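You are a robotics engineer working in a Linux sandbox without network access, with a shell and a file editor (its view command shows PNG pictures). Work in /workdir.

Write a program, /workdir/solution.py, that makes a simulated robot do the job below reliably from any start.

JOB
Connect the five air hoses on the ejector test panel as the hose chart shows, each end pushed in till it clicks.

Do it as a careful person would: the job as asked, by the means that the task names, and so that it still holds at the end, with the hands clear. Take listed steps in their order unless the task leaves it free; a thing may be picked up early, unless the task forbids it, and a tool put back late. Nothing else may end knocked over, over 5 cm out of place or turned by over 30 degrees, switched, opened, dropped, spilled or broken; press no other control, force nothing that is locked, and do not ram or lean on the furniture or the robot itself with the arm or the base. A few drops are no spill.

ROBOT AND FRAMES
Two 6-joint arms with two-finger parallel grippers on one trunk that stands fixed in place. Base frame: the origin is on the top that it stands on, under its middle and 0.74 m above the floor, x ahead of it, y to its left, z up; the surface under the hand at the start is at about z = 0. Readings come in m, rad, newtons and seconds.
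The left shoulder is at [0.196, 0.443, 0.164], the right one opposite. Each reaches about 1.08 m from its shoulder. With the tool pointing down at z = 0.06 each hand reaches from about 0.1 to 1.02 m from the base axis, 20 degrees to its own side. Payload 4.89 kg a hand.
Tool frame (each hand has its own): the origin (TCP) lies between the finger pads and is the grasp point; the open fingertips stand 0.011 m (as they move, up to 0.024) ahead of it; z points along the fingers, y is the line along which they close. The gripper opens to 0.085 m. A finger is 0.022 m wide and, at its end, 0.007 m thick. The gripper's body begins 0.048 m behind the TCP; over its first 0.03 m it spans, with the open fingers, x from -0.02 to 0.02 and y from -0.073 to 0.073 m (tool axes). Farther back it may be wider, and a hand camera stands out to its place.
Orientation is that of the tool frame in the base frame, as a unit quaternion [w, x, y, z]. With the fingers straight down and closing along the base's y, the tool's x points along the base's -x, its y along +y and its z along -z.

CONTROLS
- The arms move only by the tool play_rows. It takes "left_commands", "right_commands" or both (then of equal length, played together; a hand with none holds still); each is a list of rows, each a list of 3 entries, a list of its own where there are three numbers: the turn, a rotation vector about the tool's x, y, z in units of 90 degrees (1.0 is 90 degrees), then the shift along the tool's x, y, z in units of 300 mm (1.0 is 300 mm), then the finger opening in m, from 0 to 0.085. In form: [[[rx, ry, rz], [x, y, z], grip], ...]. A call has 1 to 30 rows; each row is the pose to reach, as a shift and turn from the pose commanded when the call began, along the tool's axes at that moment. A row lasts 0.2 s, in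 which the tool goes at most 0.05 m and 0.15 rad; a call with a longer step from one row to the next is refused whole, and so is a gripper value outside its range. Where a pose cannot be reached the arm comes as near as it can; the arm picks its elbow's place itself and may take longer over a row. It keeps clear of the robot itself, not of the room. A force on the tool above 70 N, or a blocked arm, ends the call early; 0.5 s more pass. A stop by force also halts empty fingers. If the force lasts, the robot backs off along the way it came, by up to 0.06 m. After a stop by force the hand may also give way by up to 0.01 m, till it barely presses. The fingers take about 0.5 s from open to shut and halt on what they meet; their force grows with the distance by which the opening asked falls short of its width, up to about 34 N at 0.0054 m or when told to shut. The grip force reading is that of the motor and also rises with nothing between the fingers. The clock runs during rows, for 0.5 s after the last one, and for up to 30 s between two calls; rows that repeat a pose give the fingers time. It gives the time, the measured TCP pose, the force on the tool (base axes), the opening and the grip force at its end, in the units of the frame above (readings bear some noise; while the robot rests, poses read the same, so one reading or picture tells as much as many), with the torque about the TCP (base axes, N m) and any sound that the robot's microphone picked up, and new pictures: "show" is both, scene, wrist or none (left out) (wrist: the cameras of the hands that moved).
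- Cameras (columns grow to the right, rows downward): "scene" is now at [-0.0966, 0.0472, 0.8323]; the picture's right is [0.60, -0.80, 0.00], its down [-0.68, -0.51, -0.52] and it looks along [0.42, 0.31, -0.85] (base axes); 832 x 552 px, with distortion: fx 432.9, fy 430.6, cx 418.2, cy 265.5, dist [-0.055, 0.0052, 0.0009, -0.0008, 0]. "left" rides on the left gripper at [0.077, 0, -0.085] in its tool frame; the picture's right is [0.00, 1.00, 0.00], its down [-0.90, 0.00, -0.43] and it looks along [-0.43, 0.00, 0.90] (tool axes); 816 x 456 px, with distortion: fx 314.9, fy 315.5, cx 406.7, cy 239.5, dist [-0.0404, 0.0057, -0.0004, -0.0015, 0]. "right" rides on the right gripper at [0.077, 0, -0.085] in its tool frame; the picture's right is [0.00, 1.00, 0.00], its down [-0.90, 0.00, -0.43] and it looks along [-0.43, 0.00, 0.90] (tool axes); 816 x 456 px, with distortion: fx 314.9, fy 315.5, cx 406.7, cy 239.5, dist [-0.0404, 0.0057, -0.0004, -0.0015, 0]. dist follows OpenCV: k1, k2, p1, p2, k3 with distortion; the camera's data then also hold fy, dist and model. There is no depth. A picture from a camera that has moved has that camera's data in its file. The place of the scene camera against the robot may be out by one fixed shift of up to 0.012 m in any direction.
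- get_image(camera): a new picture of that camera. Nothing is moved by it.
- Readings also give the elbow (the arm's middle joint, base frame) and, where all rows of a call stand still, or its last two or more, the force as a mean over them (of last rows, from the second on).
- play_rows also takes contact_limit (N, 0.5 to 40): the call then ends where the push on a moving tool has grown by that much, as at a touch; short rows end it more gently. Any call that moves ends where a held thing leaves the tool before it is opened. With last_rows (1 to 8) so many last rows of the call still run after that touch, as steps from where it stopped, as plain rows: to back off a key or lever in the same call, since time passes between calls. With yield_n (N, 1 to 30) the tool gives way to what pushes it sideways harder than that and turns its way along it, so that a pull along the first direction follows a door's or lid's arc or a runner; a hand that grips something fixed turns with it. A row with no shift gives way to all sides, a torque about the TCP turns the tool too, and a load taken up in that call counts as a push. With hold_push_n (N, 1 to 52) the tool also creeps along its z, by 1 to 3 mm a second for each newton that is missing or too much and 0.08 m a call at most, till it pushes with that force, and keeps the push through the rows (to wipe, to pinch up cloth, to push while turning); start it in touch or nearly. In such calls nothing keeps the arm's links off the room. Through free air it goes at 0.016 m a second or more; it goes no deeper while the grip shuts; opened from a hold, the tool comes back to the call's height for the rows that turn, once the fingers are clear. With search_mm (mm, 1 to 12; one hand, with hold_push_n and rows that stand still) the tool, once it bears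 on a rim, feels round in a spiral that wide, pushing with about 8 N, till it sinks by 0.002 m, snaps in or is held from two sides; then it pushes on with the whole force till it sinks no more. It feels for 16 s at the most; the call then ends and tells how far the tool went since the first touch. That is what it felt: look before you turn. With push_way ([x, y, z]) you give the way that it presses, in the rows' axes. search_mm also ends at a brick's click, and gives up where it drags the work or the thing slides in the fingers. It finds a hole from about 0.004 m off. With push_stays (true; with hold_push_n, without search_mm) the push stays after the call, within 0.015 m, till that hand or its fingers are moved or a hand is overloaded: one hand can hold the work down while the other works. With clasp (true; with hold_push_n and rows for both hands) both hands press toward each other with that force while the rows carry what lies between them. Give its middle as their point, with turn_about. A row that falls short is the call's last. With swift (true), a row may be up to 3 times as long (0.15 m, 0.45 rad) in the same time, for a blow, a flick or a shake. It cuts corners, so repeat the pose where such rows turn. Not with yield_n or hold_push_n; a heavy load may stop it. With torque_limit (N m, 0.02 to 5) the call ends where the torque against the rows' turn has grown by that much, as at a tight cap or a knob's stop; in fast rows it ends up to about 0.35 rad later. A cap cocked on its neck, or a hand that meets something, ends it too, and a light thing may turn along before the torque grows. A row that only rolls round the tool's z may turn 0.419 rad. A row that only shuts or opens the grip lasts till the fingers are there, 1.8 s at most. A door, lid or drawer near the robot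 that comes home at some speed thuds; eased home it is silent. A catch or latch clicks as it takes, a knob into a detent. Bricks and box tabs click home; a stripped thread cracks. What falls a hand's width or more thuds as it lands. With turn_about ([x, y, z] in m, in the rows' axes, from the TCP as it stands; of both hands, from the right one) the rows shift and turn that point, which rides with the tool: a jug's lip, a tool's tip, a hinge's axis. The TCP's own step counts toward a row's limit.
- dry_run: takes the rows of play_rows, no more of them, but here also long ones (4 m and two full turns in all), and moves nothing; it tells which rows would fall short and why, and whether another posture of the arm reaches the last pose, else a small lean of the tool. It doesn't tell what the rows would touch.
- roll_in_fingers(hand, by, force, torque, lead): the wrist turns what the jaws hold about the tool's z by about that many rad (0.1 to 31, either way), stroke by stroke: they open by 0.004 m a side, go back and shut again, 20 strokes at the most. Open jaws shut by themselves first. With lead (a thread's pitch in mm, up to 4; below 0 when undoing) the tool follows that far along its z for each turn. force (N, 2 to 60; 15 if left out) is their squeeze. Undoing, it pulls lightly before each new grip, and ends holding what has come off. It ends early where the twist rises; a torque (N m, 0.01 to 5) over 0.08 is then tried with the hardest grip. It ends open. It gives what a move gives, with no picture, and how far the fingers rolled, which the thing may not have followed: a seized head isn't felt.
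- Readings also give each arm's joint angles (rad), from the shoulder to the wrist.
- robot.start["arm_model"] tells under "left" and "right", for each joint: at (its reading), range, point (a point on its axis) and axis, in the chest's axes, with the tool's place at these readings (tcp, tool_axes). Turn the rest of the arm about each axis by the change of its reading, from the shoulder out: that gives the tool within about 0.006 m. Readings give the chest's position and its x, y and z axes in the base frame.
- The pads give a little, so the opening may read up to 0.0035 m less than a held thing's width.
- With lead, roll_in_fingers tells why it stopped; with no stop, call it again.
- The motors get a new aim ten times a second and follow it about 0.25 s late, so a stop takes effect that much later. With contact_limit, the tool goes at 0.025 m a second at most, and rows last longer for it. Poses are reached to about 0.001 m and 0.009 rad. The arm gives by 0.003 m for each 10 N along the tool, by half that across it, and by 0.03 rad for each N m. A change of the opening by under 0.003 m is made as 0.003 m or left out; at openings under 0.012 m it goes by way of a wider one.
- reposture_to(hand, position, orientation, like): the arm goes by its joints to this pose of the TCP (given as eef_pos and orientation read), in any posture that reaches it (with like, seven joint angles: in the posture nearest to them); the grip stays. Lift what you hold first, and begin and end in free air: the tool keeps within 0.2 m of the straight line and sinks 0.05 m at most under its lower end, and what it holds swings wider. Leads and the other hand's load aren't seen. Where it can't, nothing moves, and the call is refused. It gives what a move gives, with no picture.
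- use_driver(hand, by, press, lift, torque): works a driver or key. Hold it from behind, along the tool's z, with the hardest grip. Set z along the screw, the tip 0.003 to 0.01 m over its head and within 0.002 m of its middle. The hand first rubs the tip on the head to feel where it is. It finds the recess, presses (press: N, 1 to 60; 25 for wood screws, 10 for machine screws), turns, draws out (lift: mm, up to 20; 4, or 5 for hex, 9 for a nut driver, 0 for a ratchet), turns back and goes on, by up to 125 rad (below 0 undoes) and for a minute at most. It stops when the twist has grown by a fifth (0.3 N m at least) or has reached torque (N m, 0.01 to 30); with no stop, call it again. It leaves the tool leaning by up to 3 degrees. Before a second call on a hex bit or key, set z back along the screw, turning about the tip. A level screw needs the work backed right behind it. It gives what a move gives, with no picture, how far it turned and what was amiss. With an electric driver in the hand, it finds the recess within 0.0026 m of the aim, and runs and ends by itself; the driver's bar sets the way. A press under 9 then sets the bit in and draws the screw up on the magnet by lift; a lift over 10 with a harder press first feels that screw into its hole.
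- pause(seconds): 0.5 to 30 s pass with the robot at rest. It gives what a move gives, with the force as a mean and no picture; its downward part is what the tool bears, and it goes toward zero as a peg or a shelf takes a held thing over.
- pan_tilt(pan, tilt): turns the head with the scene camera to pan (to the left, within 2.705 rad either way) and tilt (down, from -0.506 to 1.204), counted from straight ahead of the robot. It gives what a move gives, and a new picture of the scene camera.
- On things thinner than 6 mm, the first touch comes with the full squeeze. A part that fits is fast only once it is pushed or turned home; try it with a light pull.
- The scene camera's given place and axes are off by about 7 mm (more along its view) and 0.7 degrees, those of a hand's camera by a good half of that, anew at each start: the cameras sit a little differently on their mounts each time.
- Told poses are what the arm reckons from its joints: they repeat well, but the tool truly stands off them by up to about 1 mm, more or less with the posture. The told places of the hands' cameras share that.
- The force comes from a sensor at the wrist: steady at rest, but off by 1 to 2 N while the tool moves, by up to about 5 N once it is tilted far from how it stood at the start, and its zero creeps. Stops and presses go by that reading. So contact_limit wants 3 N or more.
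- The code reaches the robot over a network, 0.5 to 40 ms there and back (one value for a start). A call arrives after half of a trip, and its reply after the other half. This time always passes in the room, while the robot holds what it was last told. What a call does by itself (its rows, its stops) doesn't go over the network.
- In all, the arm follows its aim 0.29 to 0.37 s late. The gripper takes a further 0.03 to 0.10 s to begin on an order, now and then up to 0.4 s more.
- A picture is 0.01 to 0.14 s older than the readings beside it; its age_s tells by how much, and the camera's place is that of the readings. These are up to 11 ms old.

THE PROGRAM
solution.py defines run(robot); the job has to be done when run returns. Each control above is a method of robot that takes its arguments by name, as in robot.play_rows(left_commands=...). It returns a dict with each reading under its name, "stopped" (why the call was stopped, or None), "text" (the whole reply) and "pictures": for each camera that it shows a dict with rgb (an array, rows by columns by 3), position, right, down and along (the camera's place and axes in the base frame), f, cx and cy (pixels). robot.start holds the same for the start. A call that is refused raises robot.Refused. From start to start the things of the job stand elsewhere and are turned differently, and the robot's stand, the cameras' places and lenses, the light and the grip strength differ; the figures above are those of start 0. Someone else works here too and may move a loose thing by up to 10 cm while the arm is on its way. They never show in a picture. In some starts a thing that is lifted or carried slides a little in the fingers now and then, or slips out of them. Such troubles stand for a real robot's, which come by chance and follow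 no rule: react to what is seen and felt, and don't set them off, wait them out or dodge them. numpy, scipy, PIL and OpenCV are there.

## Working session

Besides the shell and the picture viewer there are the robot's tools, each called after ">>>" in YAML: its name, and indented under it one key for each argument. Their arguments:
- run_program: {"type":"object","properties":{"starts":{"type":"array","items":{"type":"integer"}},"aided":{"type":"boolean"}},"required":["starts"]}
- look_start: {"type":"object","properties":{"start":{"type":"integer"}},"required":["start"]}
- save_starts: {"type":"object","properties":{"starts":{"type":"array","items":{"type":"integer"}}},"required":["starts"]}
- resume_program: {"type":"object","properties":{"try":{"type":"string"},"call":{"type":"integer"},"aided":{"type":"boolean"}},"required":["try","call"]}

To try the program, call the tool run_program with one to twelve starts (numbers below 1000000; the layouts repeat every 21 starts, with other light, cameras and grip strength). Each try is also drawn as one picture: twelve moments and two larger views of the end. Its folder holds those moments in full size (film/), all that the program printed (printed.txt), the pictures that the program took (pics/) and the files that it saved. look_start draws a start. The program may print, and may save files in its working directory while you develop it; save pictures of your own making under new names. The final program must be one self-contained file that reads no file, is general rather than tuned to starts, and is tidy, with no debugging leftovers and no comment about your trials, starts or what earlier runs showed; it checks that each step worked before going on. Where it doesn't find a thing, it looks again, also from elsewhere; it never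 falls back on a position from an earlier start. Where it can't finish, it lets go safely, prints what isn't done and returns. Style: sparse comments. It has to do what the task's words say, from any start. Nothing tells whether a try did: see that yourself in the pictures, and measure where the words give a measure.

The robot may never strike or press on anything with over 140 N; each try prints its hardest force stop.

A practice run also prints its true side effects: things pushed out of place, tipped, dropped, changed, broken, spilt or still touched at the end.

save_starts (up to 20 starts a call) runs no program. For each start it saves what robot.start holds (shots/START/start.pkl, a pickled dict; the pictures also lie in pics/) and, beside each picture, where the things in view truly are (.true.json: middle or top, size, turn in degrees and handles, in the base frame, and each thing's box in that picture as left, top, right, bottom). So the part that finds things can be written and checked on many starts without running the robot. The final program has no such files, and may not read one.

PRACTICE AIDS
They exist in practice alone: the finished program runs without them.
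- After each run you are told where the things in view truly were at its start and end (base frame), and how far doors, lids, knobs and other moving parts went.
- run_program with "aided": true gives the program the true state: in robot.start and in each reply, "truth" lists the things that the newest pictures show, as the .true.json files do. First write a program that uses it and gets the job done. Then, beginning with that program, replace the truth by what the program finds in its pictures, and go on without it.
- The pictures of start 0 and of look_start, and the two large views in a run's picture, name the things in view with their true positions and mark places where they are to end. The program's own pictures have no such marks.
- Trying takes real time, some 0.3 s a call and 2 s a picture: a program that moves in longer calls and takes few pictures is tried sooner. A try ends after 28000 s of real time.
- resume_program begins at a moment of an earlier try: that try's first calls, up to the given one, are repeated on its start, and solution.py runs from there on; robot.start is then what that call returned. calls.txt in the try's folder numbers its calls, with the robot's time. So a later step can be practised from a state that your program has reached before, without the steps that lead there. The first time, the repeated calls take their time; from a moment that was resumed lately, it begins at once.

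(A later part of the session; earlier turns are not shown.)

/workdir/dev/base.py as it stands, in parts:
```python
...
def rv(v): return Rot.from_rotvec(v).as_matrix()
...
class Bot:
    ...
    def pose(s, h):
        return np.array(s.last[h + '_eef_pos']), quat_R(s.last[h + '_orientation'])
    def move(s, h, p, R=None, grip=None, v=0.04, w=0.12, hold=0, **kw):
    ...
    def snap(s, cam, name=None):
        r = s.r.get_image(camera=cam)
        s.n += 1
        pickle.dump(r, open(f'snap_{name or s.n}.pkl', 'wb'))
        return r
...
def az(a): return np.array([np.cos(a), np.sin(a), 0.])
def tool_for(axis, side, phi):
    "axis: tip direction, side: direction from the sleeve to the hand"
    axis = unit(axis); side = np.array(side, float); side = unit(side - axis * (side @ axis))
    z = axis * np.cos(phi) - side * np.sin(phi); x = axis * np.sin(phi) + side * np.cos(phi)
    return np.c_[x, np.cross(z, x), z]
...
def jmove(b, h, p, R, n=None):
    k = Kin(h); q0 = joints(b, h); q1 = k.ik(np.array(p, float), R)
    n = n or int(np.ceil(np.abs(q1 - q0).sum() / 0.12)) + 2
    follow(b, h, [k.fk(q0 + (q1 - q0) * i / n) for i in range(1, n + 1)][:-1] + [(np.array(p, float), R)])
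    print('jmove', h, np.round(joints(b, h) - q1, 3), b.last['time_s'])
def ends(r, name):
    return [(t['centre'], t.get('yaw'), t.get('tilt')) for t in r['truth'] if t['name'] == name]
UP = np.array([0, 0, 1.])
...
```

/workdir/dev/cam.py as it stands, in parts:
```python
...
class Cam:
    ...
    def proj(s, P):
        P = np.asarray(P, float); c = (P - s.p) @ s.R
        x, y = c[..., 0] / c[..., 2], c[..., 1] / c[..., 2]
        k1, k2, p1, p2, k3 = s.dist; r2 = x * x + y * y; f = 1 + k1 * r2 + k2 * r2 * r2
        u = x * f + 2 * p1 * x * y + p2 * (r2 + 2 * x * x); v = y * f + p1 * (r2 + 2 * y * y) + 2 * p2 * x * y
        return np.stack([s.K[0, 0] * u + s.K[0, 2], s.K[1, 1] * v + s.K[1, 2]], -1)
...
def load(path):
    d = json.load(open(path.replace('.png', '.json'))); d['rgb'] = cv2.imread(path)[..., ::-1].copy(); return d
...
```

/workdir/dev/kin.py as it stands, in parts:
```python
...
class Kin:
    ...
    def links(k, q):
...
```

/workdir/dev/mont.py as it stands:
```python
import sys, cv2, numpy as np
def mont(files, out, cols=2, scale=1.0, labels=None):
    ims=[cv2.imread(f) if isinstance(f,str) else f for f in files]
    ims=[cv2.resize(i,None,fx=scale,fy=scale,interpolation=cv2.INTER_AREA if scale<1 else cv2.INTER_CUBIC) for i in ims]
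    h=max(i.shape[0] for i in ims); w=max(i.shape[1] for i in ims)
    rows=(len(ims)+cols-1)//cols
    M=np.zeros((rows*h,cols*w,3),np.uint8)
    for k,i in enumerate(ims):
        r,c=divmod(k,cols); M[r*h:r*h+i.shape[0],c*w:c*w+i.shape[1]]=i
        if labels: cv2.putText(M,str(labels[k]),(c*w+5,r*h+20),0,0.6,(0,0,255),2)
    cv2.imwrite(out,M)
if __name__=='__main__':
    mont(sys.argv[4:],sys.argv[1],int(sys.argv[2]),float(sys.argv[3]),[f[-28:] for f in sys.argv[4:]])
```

View /workdir/dev/m1.png

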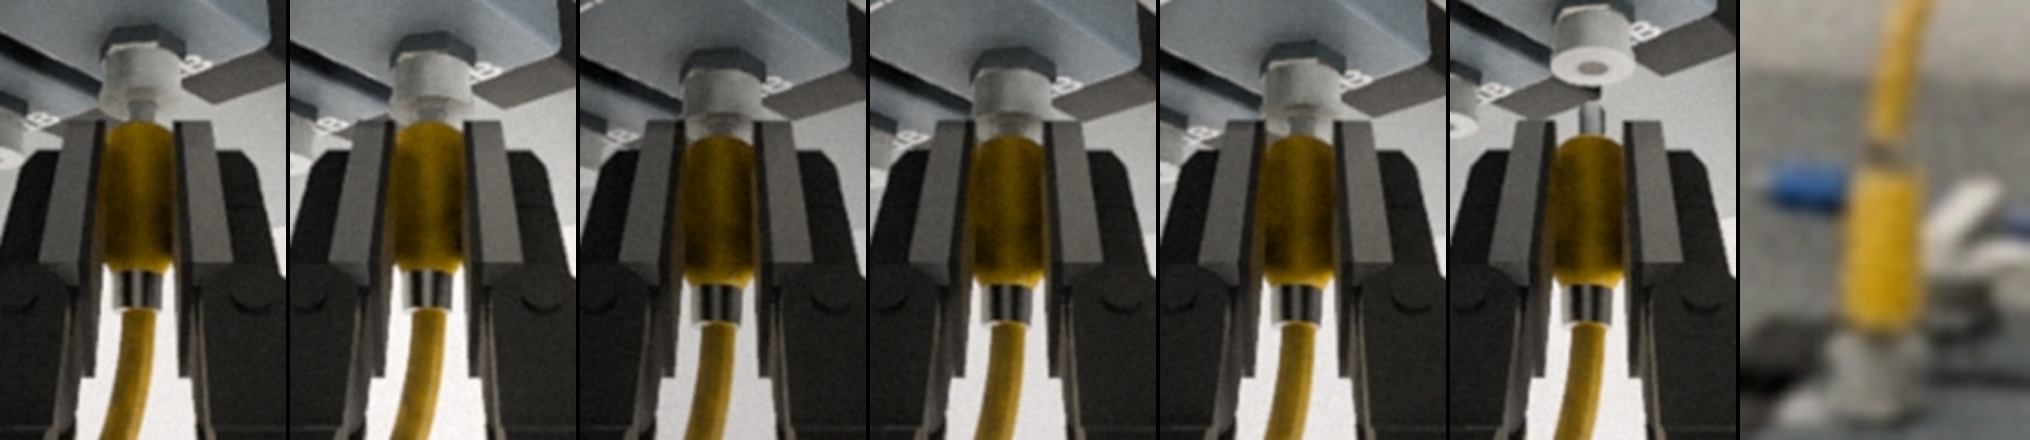

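```bash
cd /workdir; cat >> dev/base.py <<'E'
def odd(r):
    keys = ('time_s', 'left_', 'right_', 'chest', 'head', 'left joints', 'right joints')
    return [l for l in r['text'].split('\n') if not l.startswith(keys)]
E
cat dev/kin.py dev/base.py > solution.py; cat >> solution.py <<'E'
def run(robot):
    b = Bot(robot)
    phi = np.radians(35)
    b.move('right', [0.5, -0.2, 0.3])
    c = np.array([0.179, 0.244, 0.0065]); t = az(np.pi - 0.175)
    R = tool_for(t, UP, phi)
    corner = c - t * 0.005 - UP * 0.0057
    pg = corner - R[:, 2] * 0.024 + R[:, 0] * 0.011
    tip = R.T @ (c + t * 0.018 - pg)
    b.grip['left'] = 0.028
    b.move('left', [0.33, 0.55, 0.3])
    jmove(b, 'left', pg + UP * 0.2, R)
    b.move('left', pg + UP * 0.02)
    b.move('left', pg, v=0.005, contact_limit=5)
    b.move('left', b.cmd['left'][0], grip=0, hold=2)
    b.move('left', pg + UP * 0.25 + [0.08, 0.1, 0])
    R = tool_for(-UP, az(-0.7), phi)
    port = np.array([0.2707, 0.428, 0.060])
    jmove(b, 'left', port + UP * 0.15 - R @ tip, R)
    b.move('left', port + UP * 0.003 - R @ tip, R, hold=3)
    def see(tag):
        r = b.snap('left'); print(tag, [e for e in ends(r, 'yellow hose end') if abs(e[0][1] - 0.428) < 0.01])
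    see('hover')
    f0 = np.array(b.last['left_mean force'])
    off = np.zeros(3); f = off
    for k in list(range(0, 24, 1)):
        off = off + np.array([f[0], f[1], 0]) * 0.0002
        r = b.move('left', port + off - UP * 0.001 * k - R @ tip, R, hold=2)
        f = np.array(r['left_mean force']) - f0
        print(k, np.round(off * 1000, 1), np.round((b.pose('left')[0] + b.pose('left')[1] @ tip - port) * 1000, 1), np.round(f, 1), r['left_moment'], odd(r))
        if k % 4 == 1: see(k)
        if f[2] > 30: break
    see('end')
E
```

```text
(no output)
```

>>> run_program:
  starts: [0]
  aided: true

```text
start 0: the program ran to its end; ended at 57 s after 42 calls; force stops 0; side effects: hose yellow two b end0 is still touched; picture: runs/008_start0/film.png
truly, at the start (base frame, m): black hose middle [0.442, 0.795, 0.004]; black hose end middle [0.309, 0.78, 0.007], turned -82.0 degrees; black hose end middle [0.575, 0.816, 0.007], turned -82.0 degrees; blue hose middle [0.296, 0.665, 0.004]; blue hose end middle [0.163, 0.687, 0.006], turned -98.0 degrees; blue hose end middle [0.429, 0.649, 0.006], turned -98.0 degrees; yellow hose middle [0.45, 0.725, 0.004]; yellow hose end middle [0.316, 0.721, 0.007], turned -87.0 degrees; yellow hose end middle [0.584, 0.735, 0.007], turned -87.0 degrees; blue hose middle [0.377, 0.142, 0.004]; blue hose end middle [0.243, 0.138, 0.006], turned -87.0 degrees; blue hose end middle [0.511, 0.152, 0.006], turned -87.0 degrees; yellow hose middle [0.31, 0.217, 0.004]; yellow hose end middle [0.179, 0.244, 0.007], turned -100.0 degrees; yellow hose end middle [0.443, 0.195, 0.007], turned -100.0 degrees; yellow cloth middle [0.344, -0.137, 0.021], its own corners [[0.382, -0.096, 0.055], [0.292,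 -0.062, 0.03], [0.294, -0.196, 0.005], [0.382, -0.23, 0.014]], 29% lying open
truly, at the end (base frame, m): black hose middle [0.442, 0.795, 0.004]; black hose end middle [0.309, 0.78, 0.007], turned -82.0 degrees; blue hose middle [0.296, 0.665, 0.004]; blue hose end middle [0.163, 0.687, 0.006], turned -98.0 degrees; yellow hose middle [0.45, 0.725, 0.004]; yellow hose end middle [0.316, 0.721, 0.007], turned -87.0 degrees; blue hose middle [0.377, 0.142, 0.004]; blue hose end middle [0.243, 0.138, 0.006], turned -87.0 degrees; blue hose end middle [0.511, 0.152, 0.006], turned -87.0 degrees; yellow hose middle [0.314, 0.492, 0.104]; yellow hose end middle [0.27, 0.428, 0.069], turned 44.0 degrees; yellow hose end middle [0.372, 0.568, 0.026], turned -114.0 degrees; yellow cloth middle [0.344, -0.137, 0.021], its own corners [[0.382, -0.096, 0.055], [0.292, -0.062, 0.03], [0.294, -0.196, 0.005], [0.382, -0.23, 0.014]], 29% lying open; hose chart middle [0.642, 0.452, 0.133], turned -90.0 degrees; laundry tray middle [0.275, -0.205, 0.015], turned -90.0 degrees; blue cloth middle [0.219, -0.139, 0.02], its own corners [[0.287, -0.062, 0.009], [0.167, -0.063, 0.027], [0.14, -0.193, 0.03], [0.295, -0.202, 0.009]], 33% lying open
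jmove left [ 0.004  0.001 -0.     0.     0.002  0.001] 10.2
jmove left [-0.     0.001  0.002  0.003 -0.    -0.004] 25.4
hover [([0.271, 0.428, 0.081], 45.0, 0)]
0 [0. 0. 0.] [-0.8  0.4 -0.1] [-2.1  0.1  2.8] [-0.09, 0.0, 0.05] []
1 [-0.4  0.   0. ] [-0.8  0.4 -0.6] [-1.5  0.3  3.2] [-0.05, -0.03, 0.03] []
1 [([0.271, 0.428, 0.077], 45.0, 2)]
2 [-0.7  0.1  0. ] [-0.8  0.5 -1. ] [-1.1  0.4  4.3] [-0.03, -0.02, 0.03] []
3 [-0.9  0.2  0. ] [-0.8  0.3 -1.7] [-1.5  0.2  6.2] [0.01, 0.0, 0.01] []
4 [-1.3  0.2  0. ] [-0.7  0.3 -2.1] [-2.   0.1  7.1] [0.06, 0.03, -0.01] []
5 [-1.6  0.2  0. ] [-0.8  0.3 -3. ] [ 0.9 -0.7  8.3] [0.02, -0.1, -0.04] []
5 [([0.27, 0.428, 0.075], 45.0, 2)]
6 [-1.5  0.1  0. ] [-0.9  0.1 -3.5] [-2.4 -0.4 10.7] [0.08, 0.04, -0.01] []
7 [-1.9 -0.   0. ] [-0.9  0.2 -3.6] [ 0.6 -1.  11.4] [0.07, -0.04, -0.03] []
8 [-1.8 -0.2  0. ] [-0.8  0.3 -4.2] [-1.2  1.3 13.8] [0.15, 0.02, -0.05] []
9 [-2.1  0.1  0. ] [-0.8  0.3 -4.7] [-0.3 -0.7 16.6] [0.09, 0.05, -0.01] []
9 [([0.27, 0.428, 0.073], 44.0, 2)]
10 [-2.1 -0.1  0. ] [-1.   0.5 -4.9] [-0.5 -1.  17.8] [0.09, 0.06, 0.0] []
11 [-2.2 -0.3  0. ] [-0.9  0.5 -8.3] [ 0.7  0.  10.2] [0.02, -0.04, 0.0] ['heard: snap']
12 [-2.1 -0.3  0. ] [-1.1  0.4 -8.9] [-1.3  2.1 12.6] [0.08, 0.01, -0.01] []
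13 [-2.3  0.1  0. ] [-1.2  0.4 -8.9] [-0.3 -0.4 14.6] [0.03, 0.0, -0.01] []
13 [([0.27, 0.428, 0.069], 44.0, 2)]
14 [-2.4  0.1  0. ] [-1.2  0.5 -9. ] [-0.9 -0.6 18. ] [0.02, 0.03, 0.01] []
15 [-2.6 -0.1  0. ] [-1.3  0.6 -9. ] [-1.8 -0.4 21.4] [0.09, 0.09, 0.0] []
16 [-2.9 -0.1  0. ] [-1.5  0.8 -9.3] [-0.5  1.5 24. ] [0.14, 0.12, -0.01] []
17 [-3.   0.2  0. ] [ -1.4   0.9 -10.4] [-2.6  0.2 24.9] [0.14, 0.16, 0.05] []
17 [([0.27, 0.428, 0.069], 44.0, 0)]
18 [-3.6  0.2  0. ] [ -1.3   1.1 -11.3] [-0.9  1.1 24.3] [0.17, 0.14, 0.0] []
19 [-3.7  0.4  0. ] [ -1.3   1.1 -12.5] [-0.9  1.1 24.8] [0.2, 0.15, 0.0] []
20 [-3.9  0.6  0. ] [ -1.5   1.3 -13.1] [ 0.8 -1.5 24.8] [0.16, 0.14, 0.01] []
21 [-3.8  0.3  0. ] [ -1.6   1.4 -13.8] [-0.7  1.  25.2] [0.19, 0.15, -0.02] []
21 [([0.27, 0.428, 0.069], 44.0, 0)]
22 [-3.9  0.5  0. ] [ -1.5   1.3 -14.5] [ 1.  -1.5 25. ] [0.13, 0.14, 0.01] []
23 [-3.7  0.2  0. ] [ -1.6   1.3 -15.8] [-0.7  1.2 25.6] [0.16, 0.17, 0.02] []
end [([0.27, 0.428, 0.069], 44.0, 0)]
```

```bash
cd /workdir; d=$(ls -d runs/* | tail -1); cut -c1-200 $d/printed.txt | head -14
```

```text
jmove left [ 0.004  0.001 -0.     0.     0.002  0.001] 10.2
jmove left [-0.     0.001  0.002  0.003 -0.    -0.004] 25.4
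hover [([0.271, 0.428, 0.081], 45.0, 0)]
0 [0. 0. 0.] [-0.8  0.4 -0.1] [-2.1  0.1  2.8] [-0.09, 0.0, 0.05] []
1 [-0.4  0.   0. ] [-0.8  0.4 -0.6] [-1.5  0.3  3.2] [-0.05, -0.03, 0.03] []
1 [([0.271, 0.428, 0.077], 45.0, 2)]
2 [-0.7  0.1  0. ] [-0.8  0.5 -1. ] [-1.1  0.4  4.3] [-0.03, -0.02, 0.03] []
3 [-0.9  0.2  0. ] [-0.8  0.3 -1.7] [-1.5  0.2  6.2] [0.01, 0.0, 0.01] []
4 [-1.3  0.2  0. ] [-0.7  0.3 -2.1] [-2.   0.1  7.1] [0.06, 0.03, -0.01] []
5 [-1.6  0.2  0. ] [-0.8  0.3 -3. ] [ 0.9 -0.7  8.3] [0.02, -0.1, -0.04] []
5 [([0.27, 0.428, 0.075], 45.0, 2)]
6 [-1.5  0.1  0. ] [-0.9  0.1 -3.5] [-2.4 -0.4 10.7] [0.08, 0.04, -0.01] []
7 [-1.9 -0.   0. ] [-0.9  0.2 -3.6] [ 0.6 -1.  11.4] [0.07, -0.04, -0.03] []
8 [-1.8 -0.2  0. ] [-0.8  0.3 -4.2] [-1.2  1.3 13.8] [0.15, 0.02, -0.05] []
```

```bash
cd /workdir; head -13 runs/008_start0/calls.txt | tr '\n' ';'; cat dev/kin.py dev/base.py > solution.py; cat >> solution.py <<'E'
def run(robot):
    b = Bot(robot); b.grip['left'] = 0
    phi = np.radians(35)
    c = np.array([0.179, 0.244, 0.0065]); t = az(np.pi - 0.175)
    R = tool_for(t, UP, phi)
    corner = c - t * 0.005 - UP * 0.0057
    pg = corner - R[:, 2] * 0.024 + R[:, 0] * 0.011
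    tip = R.T @ (c + t * 0.018 - pg)
    R0 = tool_for(-UP, az(-0.7), phi)
    port = np.array([0.2707, 0.428, 0.060])
    b.cmd['left'] = (port + UP * 0.003 - R0 @ tip, R0)
    port += [-0.0007, 0.0003, 0]
    def see(tag):
        r = b.snap('left'); print('   ', tag, [e for e in ends(r, 'yellow hose end') if abs(e[0][1] - 0.428) < 0.02])
    def at(): return np.round((b.pose('left')[0] + b.pose('left')[1] @ tip - port) * 1000, 1)
    def trial(off, R, ks, null):
        b.move('left', port + off + UP * 0.003 - R @ tip, R, hold=3)
        f0 = np.array(b.last['left_mean force']); f = np.zeros(3); out = []
        for k in ks:
            off = off + np.array([f[0], f[1], 0]) * null
            r = b.move('left', port + off - UP * 0.001 * k - R @ tip, R, hold=2)
            f = np.array(r['left_mean force']) - f0
            out.append(f'{k}: {at()} {np.round(f, 1)} {odd(r) or ""}')
        print(' | '.join(out))
    for ax in (R0[:, 1], az(-0.7)):
        for e in (-3, -2, -1, 1, 2, 3):
            print('off', e, end=' '); trial(ax * e * 0.001, R0, [1, 3], 0)
            b.move('left', b.cmd['left'][0] + UP * 0.006)
    see('after')
    for e in (-8, -4, 4, 8):
        print('tilt', e, end=' '); trial(np.zeros(3), rv(R0[:, 1] * np.radians(e)) @ R0, [1, 3, 5, 6, 7, 8], 0.00015)
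        see(e)
        b.move('left', b.cmd['left'][0] + UP * 0.012)
    print('partial', end=' '); trial(np.zeros(3), R0, [1, 3, 5, 6, 7, 8], 0.00015)
    p = b.pose('left')[0]
    b.move('left', p, hold=1); b.move('left', p, grip=0.022, hold=1); see('open')
    p = port - UP * 0.004 - R0 @ tip + UP * 0.0225
    b.move('left', p, hold=1); b.move('left', p, grip=0, hold=3); see(b.last['left_grip_width'])
    f0 = np.array(b.last['left_mean force']); f = np.zeros(3); off = np.zeros(3)
    for k in range(1, 25):
        off = off + np.array([f[0], f[1], 0]) * 0.00015
        r = b.move('left', p + off - UP * 0.001 * k, hold=2)
        f = np.array(r['left_mean force']) - f0
        print(k, at(), np.round(f, 1), r['left_grip_width'], odd(r))
        if f[2] > 36: break
    see('end')
    p = b.pose('left')[0]
    b.move('left', p, hold=1); b.move('left', p, grip=0.024, hold=1)
    p = port - UP * 0.009 - R0 @ tip
    b.move('left', p, hold=1); b.move('left', p, grip=0, hold=3); see('regrip')
    R = rv([0, 0, 0.6]) @ R0
    r = b.move('left', port - UP * 0.009 - R @ tip, R, w=0.05, hold=2); see('turned'); print(r['left_moment'], odd(r))
    f0 = np.array(b.last['left_mean force'])
    for k in (2, 4, 6, 8):
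        r = b.move('left', port - UP * (0.009 - k * 0.001) - R @ tip, R, hold=2); print('pull', at(), np.round(np.array(r['left_mean force']) - f0, 1), odd(r))
    b.move('left', b.pose('left')[0], grip=0.03, hold=3); see('pulled')
E
```

```text
1 2.1 s play_rows;2 4.0 s play_rows;3 10.2 s play_rows;4 11.9 s play_rows;5 13.5 s play_rows;6 14.9 s play_rows;7 17.1 s play_rows;8 23.7 s play_rows;9 25.4 s play_rows;10 27.4 s play_rows;11 27.4 s get_image;12 28.6 s play_rows;13 29.8 s play_rows;
```

>>> resume_program:
  try: "008_start0"
  call: 10
  aided: true

```text
start 0: the program ran to its end; ended at 177 s after 133 calls; force stops 0; side effects: none; picture: runs/009_start0/film.png
truly, at the start (base frame, m): black hose middle [0.442, 0.795, 0.004]; black hose end middle [0.309, 0.78, 0.007], turned -82.0 degrees; black hose end middle [0.575, 0.816, 0.007], turned -82.0 degrees; blue hose middle [0.296, 0.665, 0.004]; blue hose end middle [0.163, 0.687, 0.006], turned -98.0 degrees; blue hose end middle [0.429, 0.649, 0.006], turned -98.0 degrees; yellow hose middle [0.45, 0.725, 0.004]; yellow hose end middle [0.316, 0.721, 0.007], turned -87.0 degrees; yellow hose end middle [0.584, 0.735, 0.007], turned -87.0 degrees; blue hose middle [0.377, 0.142, 0.004]; blue hose end middle [0.243, 0.138, 0.006], turned -87.0 degrees; blue hose end middle [0.511, 0.152, 0.006], turned -87.0 degrees; yellow hose middle [0.31, 0.217, 0.004]; yellow hose end middle [0.179, 0.244, 0.007], turned -100.0 degrees; yellow hose end middle [0.443, 0.195, 0.007], turned -100.0 degrees; yellow cloth middle [0.344, -0.137, 0.021], its own corners [[0.382, -0.096, 0.055], [0.292, -0.062, 0.03], [0.294, -0.196, 0.005], [0.382, -0.23, 0.014]], 29% lying open
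truly, at the end (base frame, m): blue hose middle [0.296, 0.665, 0.004]; blue hose end middle [0.163, 0.687, 0.006], turned -98.0 degrees; blue hose middle [0.377, 0.142, 0.004]; blue hose end middle [0.243, 0.138, 0.006], turned -87.0 degrees; blue hose end middle [0.511, 0.152, 0.006], turned -87.0 degrees; yellow hose middle [0.311, 0.507, 0.043]; yellow hose end middle [0.236, 0.4, 0.043], turned 15.0 degrees; yellow cloth middle [0.344, -0.137, 0.021], its own corners [[0.382, -0.096, 0.055], [0.292, -0.062, 0.03], [0.294, -0.196, 0.005], [0.382, -0.23, 0.014]], 29% lying open; hose chart middle [0.642, 0.452, 0.133], turned -90.0 degrees; laundry tray middle [0.275, -0.205, 0.015], turned -90.0 degrees; blue cloth middle [0.219, -0.139, 0.02], its own corners [[0.287, -0.062, 0.009], [0.167, -0.063, 0.027], [0.14, -0.193, 0.03], [0.295, -0.202, 0.009]], 33% lying open
  | 3: [-0.5  0.4 -2. ] [-1.   0.7  5.3]  | 5: [-0.5  0.4 -2.8] [-1.6  0.4  8.7]  | 6: [-0.5  0.8 -3.6] [-1.9  0.6 10.2]  | 7: [-0.5  0.8 -4. ] [-0.6 -2.  11.5]  | 8: [-0.5  0.5 -4.2] [-2.9 -0.1 14.9] 
    -4 [([0.271, 0.427, 0.074], 43.0, 6)]
tilt 4 1: [-0.6  0.5 -0.6] [-0.3 -0.1  1.3]  | 3: [-0.4  0.4 -1.5] [-0.8 -0.3  4.2]  | 5: [-0.5  0.3 -2.7] [-1.5 -0.1  7.2]  | 6: [-0.5  0.5 -3.9] [-1.6 -0.1  8.3]  | 7: [-0.4  0.4 -4.3] [-1.8 -0.2 10.3]  | 8: [-0.6  0.3 -4.7] [-0.9  0.9 12.3] 
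    4 [([0.269, 0.429, 0.074], 43.0, 3)]
tilt 8 1: [-0.3  0.6 -0.3] [-1.3 -0.2  1.9]  | 3: [-0.3  0.5 -1.6] [-1.5  0.4  4.8]  | 5: [-0.5  0.3 -2.9] [-1.7  0.4  7.9]  | 6: [-0.4  0.3 -3.2] [-2.5  0.2 11. ]  | 7: [-0.3  0.3 -3.4] [ 0.4 -1.2 12.4]  | 8: [-0.4  0.4 -3.7] [-2.5  0.  13.8] 
    8 [([0.269, 0.43, 0.075], 43.0, 6)]
partial 1: [-0.6  0.3 -0.7] [-0.5  0.9  1.5]  | 3: [-0.5  0.4 -1.8] [-0.4  0.2  4.3]  | 5: [-0.4  0.4 -2.7] [-1.2 -0.2  7.9]  | 6: [-0.6  0.6 -3.8] [-1.6 -0.3  8.7]  | 7: [-0.5  0.6 -4.2] [-2.  -0.1 10.5]  | 8: [-0.6  0.3 -4.3] [-2.3 -0.1 11.5] 
    open [([0.272, 0.43, 0.074], 42.0, 7)]
    0.0048 [([0.27, 0.428, 0.075], 43.0, 1)]
1 [-0.1  0.1 18.5] [-0.   0.   1.6] 0.0048 []
2 [-0.   0.2 18.1] [-0.3  0.1  3.1] 0.0048 []
3 [ 0.3  0.2 17.7] [-0.3  0.2  5.5] 0.0048 []
4 [ 0.4  0.2 17.2] [ 0.2 -0.2  8. ] 0.0048 []
5 [ 0.8  0.2 16.9] [ 0.3 -0.2  9.6] 0.0048 []
6 [ 1.6  0.8 16.1] [ 0.8 -0.7 11.6] 0.0048 []
7 [ 1.7  0.8 15.9] [ 1.1 -0.8 12.7] 0.0048 []
8 [ 2.1  0.6 15.7] [ 0.8 -1.  15.1] 0.0048 []
9 [ 2.3  0.4 15.5] [ 0.5 -1.2 16.3] 0.0048 []
10 [ 2.8 -0.5 14.6] [ 0.6 -1.8 19.1] 0.0048 []
11 [ 2.7 -0.7 14.5] [ 1.7 -2.2 22.3] 0.0048 []
12 [ 3.2 -0.9 14.1] [ 1.  -1.6 22.4] 0.0048 []
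13 [ 3.3 -1.1 13.9] [ 1.3 -2.1 25.7] 0.0048 []
14 [ 3.5 -1.4 13.7] [ 1.1 -2.7 28.5] 0.0048 []
15 [ 4.  -2.  13.5] [ 0.7 -3.  31.3] 0.0048 []
16 [ 4.4 -2.4 13.2] [ 0.5 -2.9 31.7] 0.0048 []
17 [ 3.5 -2.2  9.7] [-0.1  0.2 27. ] 0.0048 ['heard: snap']
18 [ 3.6 -2.2  9.6] [-0.6  0.4 30. ] 0.0048 []
19 [ 3.6 -2.2  9.6] [-0.6  0.4 30.2] 0.0048 []
20 [ 3.6 -2.   9.6] [-0.1 -1.3 33.8] 0.0048 []
21 [ 3.6 -1.9  9.5] [-0.5 -1.5 37. ] 0.0048 []
    end [([0.271, 0.428, 0.069], 46.0, 6)]
    regrip [([0.271, 0.428, 0.069], 45.0, 3)]
    turned [([0.271, 0.429, 0.069], 79.0, 3)]
[-0.03, -0.03, -0.04] []
pull [-0.4  0.3 -8.6] [ 3.7  0.9 -7.8] []
pull [-0.5  0.4 -7.1] [  2.7  -1.  -10.4] []
pull [-0.3  0.3 -5.4] [  2.2  -1.2 -10.4] []
pull [-0.3  0.5 -0.4] [ 1.8 -0.8 -0.2] ['heard: pop']
    pulled []
```

```bash
cd /workdir; d=$(ls -d runs/* | tail -1); cut -c1-330 $d/printed.txt | head -28
```

```text
off -3 1: [2.1 2.8 0.4] [-0.6  0.1  4.2]  | 3: [2.1 2.8 0.3] [-2.1 -0.3 11.4] 
off -2 1: [1.3 1.8 0.2] [-1.  -0.2  5.6]  | 3: [1.4 1.8 0.1] [-2.2 -0.4 12.4] 
off -1 1: [ 0.7  1.  -0.9] [-0.6  0.1  0.9]  | 3: [-0.2  0.6 -1.4] [-3.2 -0.9  5.9] 
off 1 1: [-0.5 -0.5 -0.4] [-0.1  1.2  1.5]  | 3: [-0.3 -0.2 -1.9] [-0.6  0.4  5.2] 
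off 2 1: [-0.6 -0.6 -0.1] [1.6 1.8 3.3]  | 3: [-0.5 -0.3 -1.6] [1.7 2.4 5.8] 
off 3 1: [-2.  -1.6 -0.3] [-0.   0.5  1.4]  | 3: [-0.7 -0.7 -0.7] [2.1 3.8 5.8] 
off -3 1: [-1.8  2.3  0.1] [-0.   0.1  3. ]  | 3: [-1.2  2.  -0.4] [-1.1 -0.7  9.9] 
off -2 1: [-1.4  1.7 -0.7] [ 0.  -0.4  2.1]  | 3: [-0.8  1.3 -1.1] [-0.1 -1.2  6.3] 
off -1 1: [-1.1  1.4 -0.5] [ 0.3 -0.6  0.3]  | 3: [-0.9  0.6 -1.5] [-0.4 -2.7  4.6] 
off 1 1: [ 0.8 -0.4 -0.8] [-0.3  0.2  0.6]  | 3: [ 0.5 -0.2 -1.1] [-1.8  0.5  6.4] 
off 2 1: [ 1.  -0.9 -0.3] [-0.6  0.2  1.9]  | 3: [ 1.1 -1.  -0.4] [-1.6 -0.   8. ] 
off 3 1: [ 1.8 -1.9 -0. ] [-0.8  0.2  4.3]  | 3: [ 1.9 -1.9 -0.1] [-2.   0.1 11.3] 
    after [([0.273, 0.426, 0.081], 43.0, 0)]
tilt -8 1: [-0.6  0.5 -0.3] [-1.9 -0.5  2.4]  | 3: [-0.3  0.5 -1.7] [-1.4 -0.3  4.8]  | 5: [-0.7  0.8 -2.5] [-2.4 -0.1  9.2]  | 6: [-0.6  0.7 -2.7] [-3.  -0.1 12.4]  | 7: [-0.8  0.7 -2.7] [-1.7  1.6 16.1]  | 8: [-0.7  0.7 -2.8] [-0.6 -0.5 18.8] 
    -8 [([0.272, 0.427, 0.075], 43.0, 10)]
tilt -4 1: [-0.6  0.4 -0.4] [-1.1  0.7  2. ]  | 3: [-0.5  0.4 -2. ] [-1.   0.7  5.3]  | 5: [-0.5  0.4 -2.8] [-1.6  0.4  8.7]  | 6: [-0.5  0.8 -3.6] [-1.9  0.6 10.2]  | 7: [-0.5  0.8 -4. ] [-0.6 -2.  11.5]  | 8: [-0.5  0.5 -4.2] [-2.9 -0.1 14.9] 
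    -4 [([0.271, 0.427, 0.074], 43.0, 6)]
tilt 4 1: [-0.6  0.5 -0.6] [-0.3 -0.1  1.3]  | 3: [-0.4  0.4 -1.5] [-0.8 -0.3  4.2]  | 5: [-0.5  0.3 -2.7] [-1.5 -0.1  7.2]  | 6: [-0.5  0.5 -3.9] [-1.6 -0.1  8.3]  | 7: [-0.4  0.4 -4.3] [-1.8 -0.2 10.3]  | 8: [-0.6  0.3 -4.7] [-0.9  0.9 12.3] 
    4 [([0.269, 0.429, 0.074], 43.0, 3)]
tilt 8 1: [-0.3  0.6 -0.3] [-1.3 -0.2  1.9]  | 3: [-0.3  0.5 -1.6] [-1.5  0.4  4.8]  | 5: [-0.5  0.3 -2.9] [-1.7  0.4  7.9]  | 6: [-0.4  0.3 -3.2] [-2.5  0.2 11. ]  | 7: [-0.3  0.3 -3.4] [ 0.4 -1.2 12.4]  | 8: [-0.4  0.4 -3.7] [-2.5  0.  13.8] 
    8 [([0.269, 0.43, 0.075], 43.0, 6)]
partial 1: [-0.6  0.3 -0.7] [-0.5  0.9  1.5]  | 3: [-0.5  0.4 -1.8] [-0.4  0.2  4.3]  | 5: [-0.4  0.4 -2.7] [-1.2 -0.2  7.9]  | 6: [-0.6  0.6 -3.8] [-1.6 -0.3  8.7]  | 7: [-0.5  0.6 -4.2] [-2.  -0.1 10.5]  | 8: [-0.6  0.3 -4.3] [-2.3 -0.1 11.5] 
    open [([0.272, 0.43, 0.074], 42.0, 7)]
    0.0048 [([0.27, 0.428, 0.075], 43.0, 1)]
1 [-0.1  0.1 18.5] [-0.   0.   1.6] 0.0048 []
2 [-0.   0.2 18.1] [-0.3  0.1  3.1] 0.0048 []
3 [ 0.3  0.2 17.7] [-0.3  0.2  5.5] 0.0048 []
4 [ 0.4  0.2 17.2] [ 0.2 -0.2  8. ] 0.0048 []
```

```bash
cd /workdir
cat > dev/t3.py <<'E'
import sys; sys.path.insert(0,'dev')
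from kin import *; from base import *; from cam import *; from mont import mont
def hand_balls(w):
    h=w/2; tip=0.024
    B=[(x,s*(h+0.0035),z,0.0035) for s in (-1,1) for x in (-.0075,.0075) for z in (tip-.0035,tip-.018,tip-.034)]
    for s in (-1,1):
        B+=[(0,s*(h+.013),tip-.03,.01),(0,s*(h+.016),tip-.046,.015),(0,s*(h+.03),-.04,.014),(0,s*.05,-.06,.016),(0,s*.052,-.08,.016),(0,s*.014,-.045,.021),(0,s*.02,-.075,.028)]
    B+=[(0,0,z,.042) for z in (-.1,-.13,-.16,-.2)]+[(.08,0,-.095,.024),(.058,0,-.118,.014),(-.045,0,-.115,.026)]
    return np.array(B)
k=Kin('left'); out=[]
for f,q in [('026',[-0.084, -0.164, 1.965, 1.086, 1.749, 2.937]),('021',[0.283, -0.41, 2.194, 1.478, 2.147, 1.892])]:
    d=load(f'runs/005_start0/pics/{f}_right.png'); c=Cam(d); L=k.links(q); S=4
    im=cv2.resize(d['rgb'][...,::-1],None,fx=S,fy=S,interpolation=cv2.INTER_CUBIC); im=(255*(im/255.)**0.55).astype(np.uint8); raw=im.copy()
    for b in hand_balls(0.013):
        P=L['p']+L['R']@b[:3]; uv=(c.proj(P)+.5)*S; cv2.circle(im,tuple(uv.astype(int)),int(b[3]*315*S/((P-c.p)@c.R[:,2])),(0,0,255),1)
    u=int(c.proj(L['p']-0.08*L['R'][:,2])[0]*S)
    out+=[raw[:720,u-260:u+260],im[:720,u-260:u+260]]
mont(out,'dev/m1.png',4,0.9)
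E
python3 dev/t3.py
```

```text
(no output)
```

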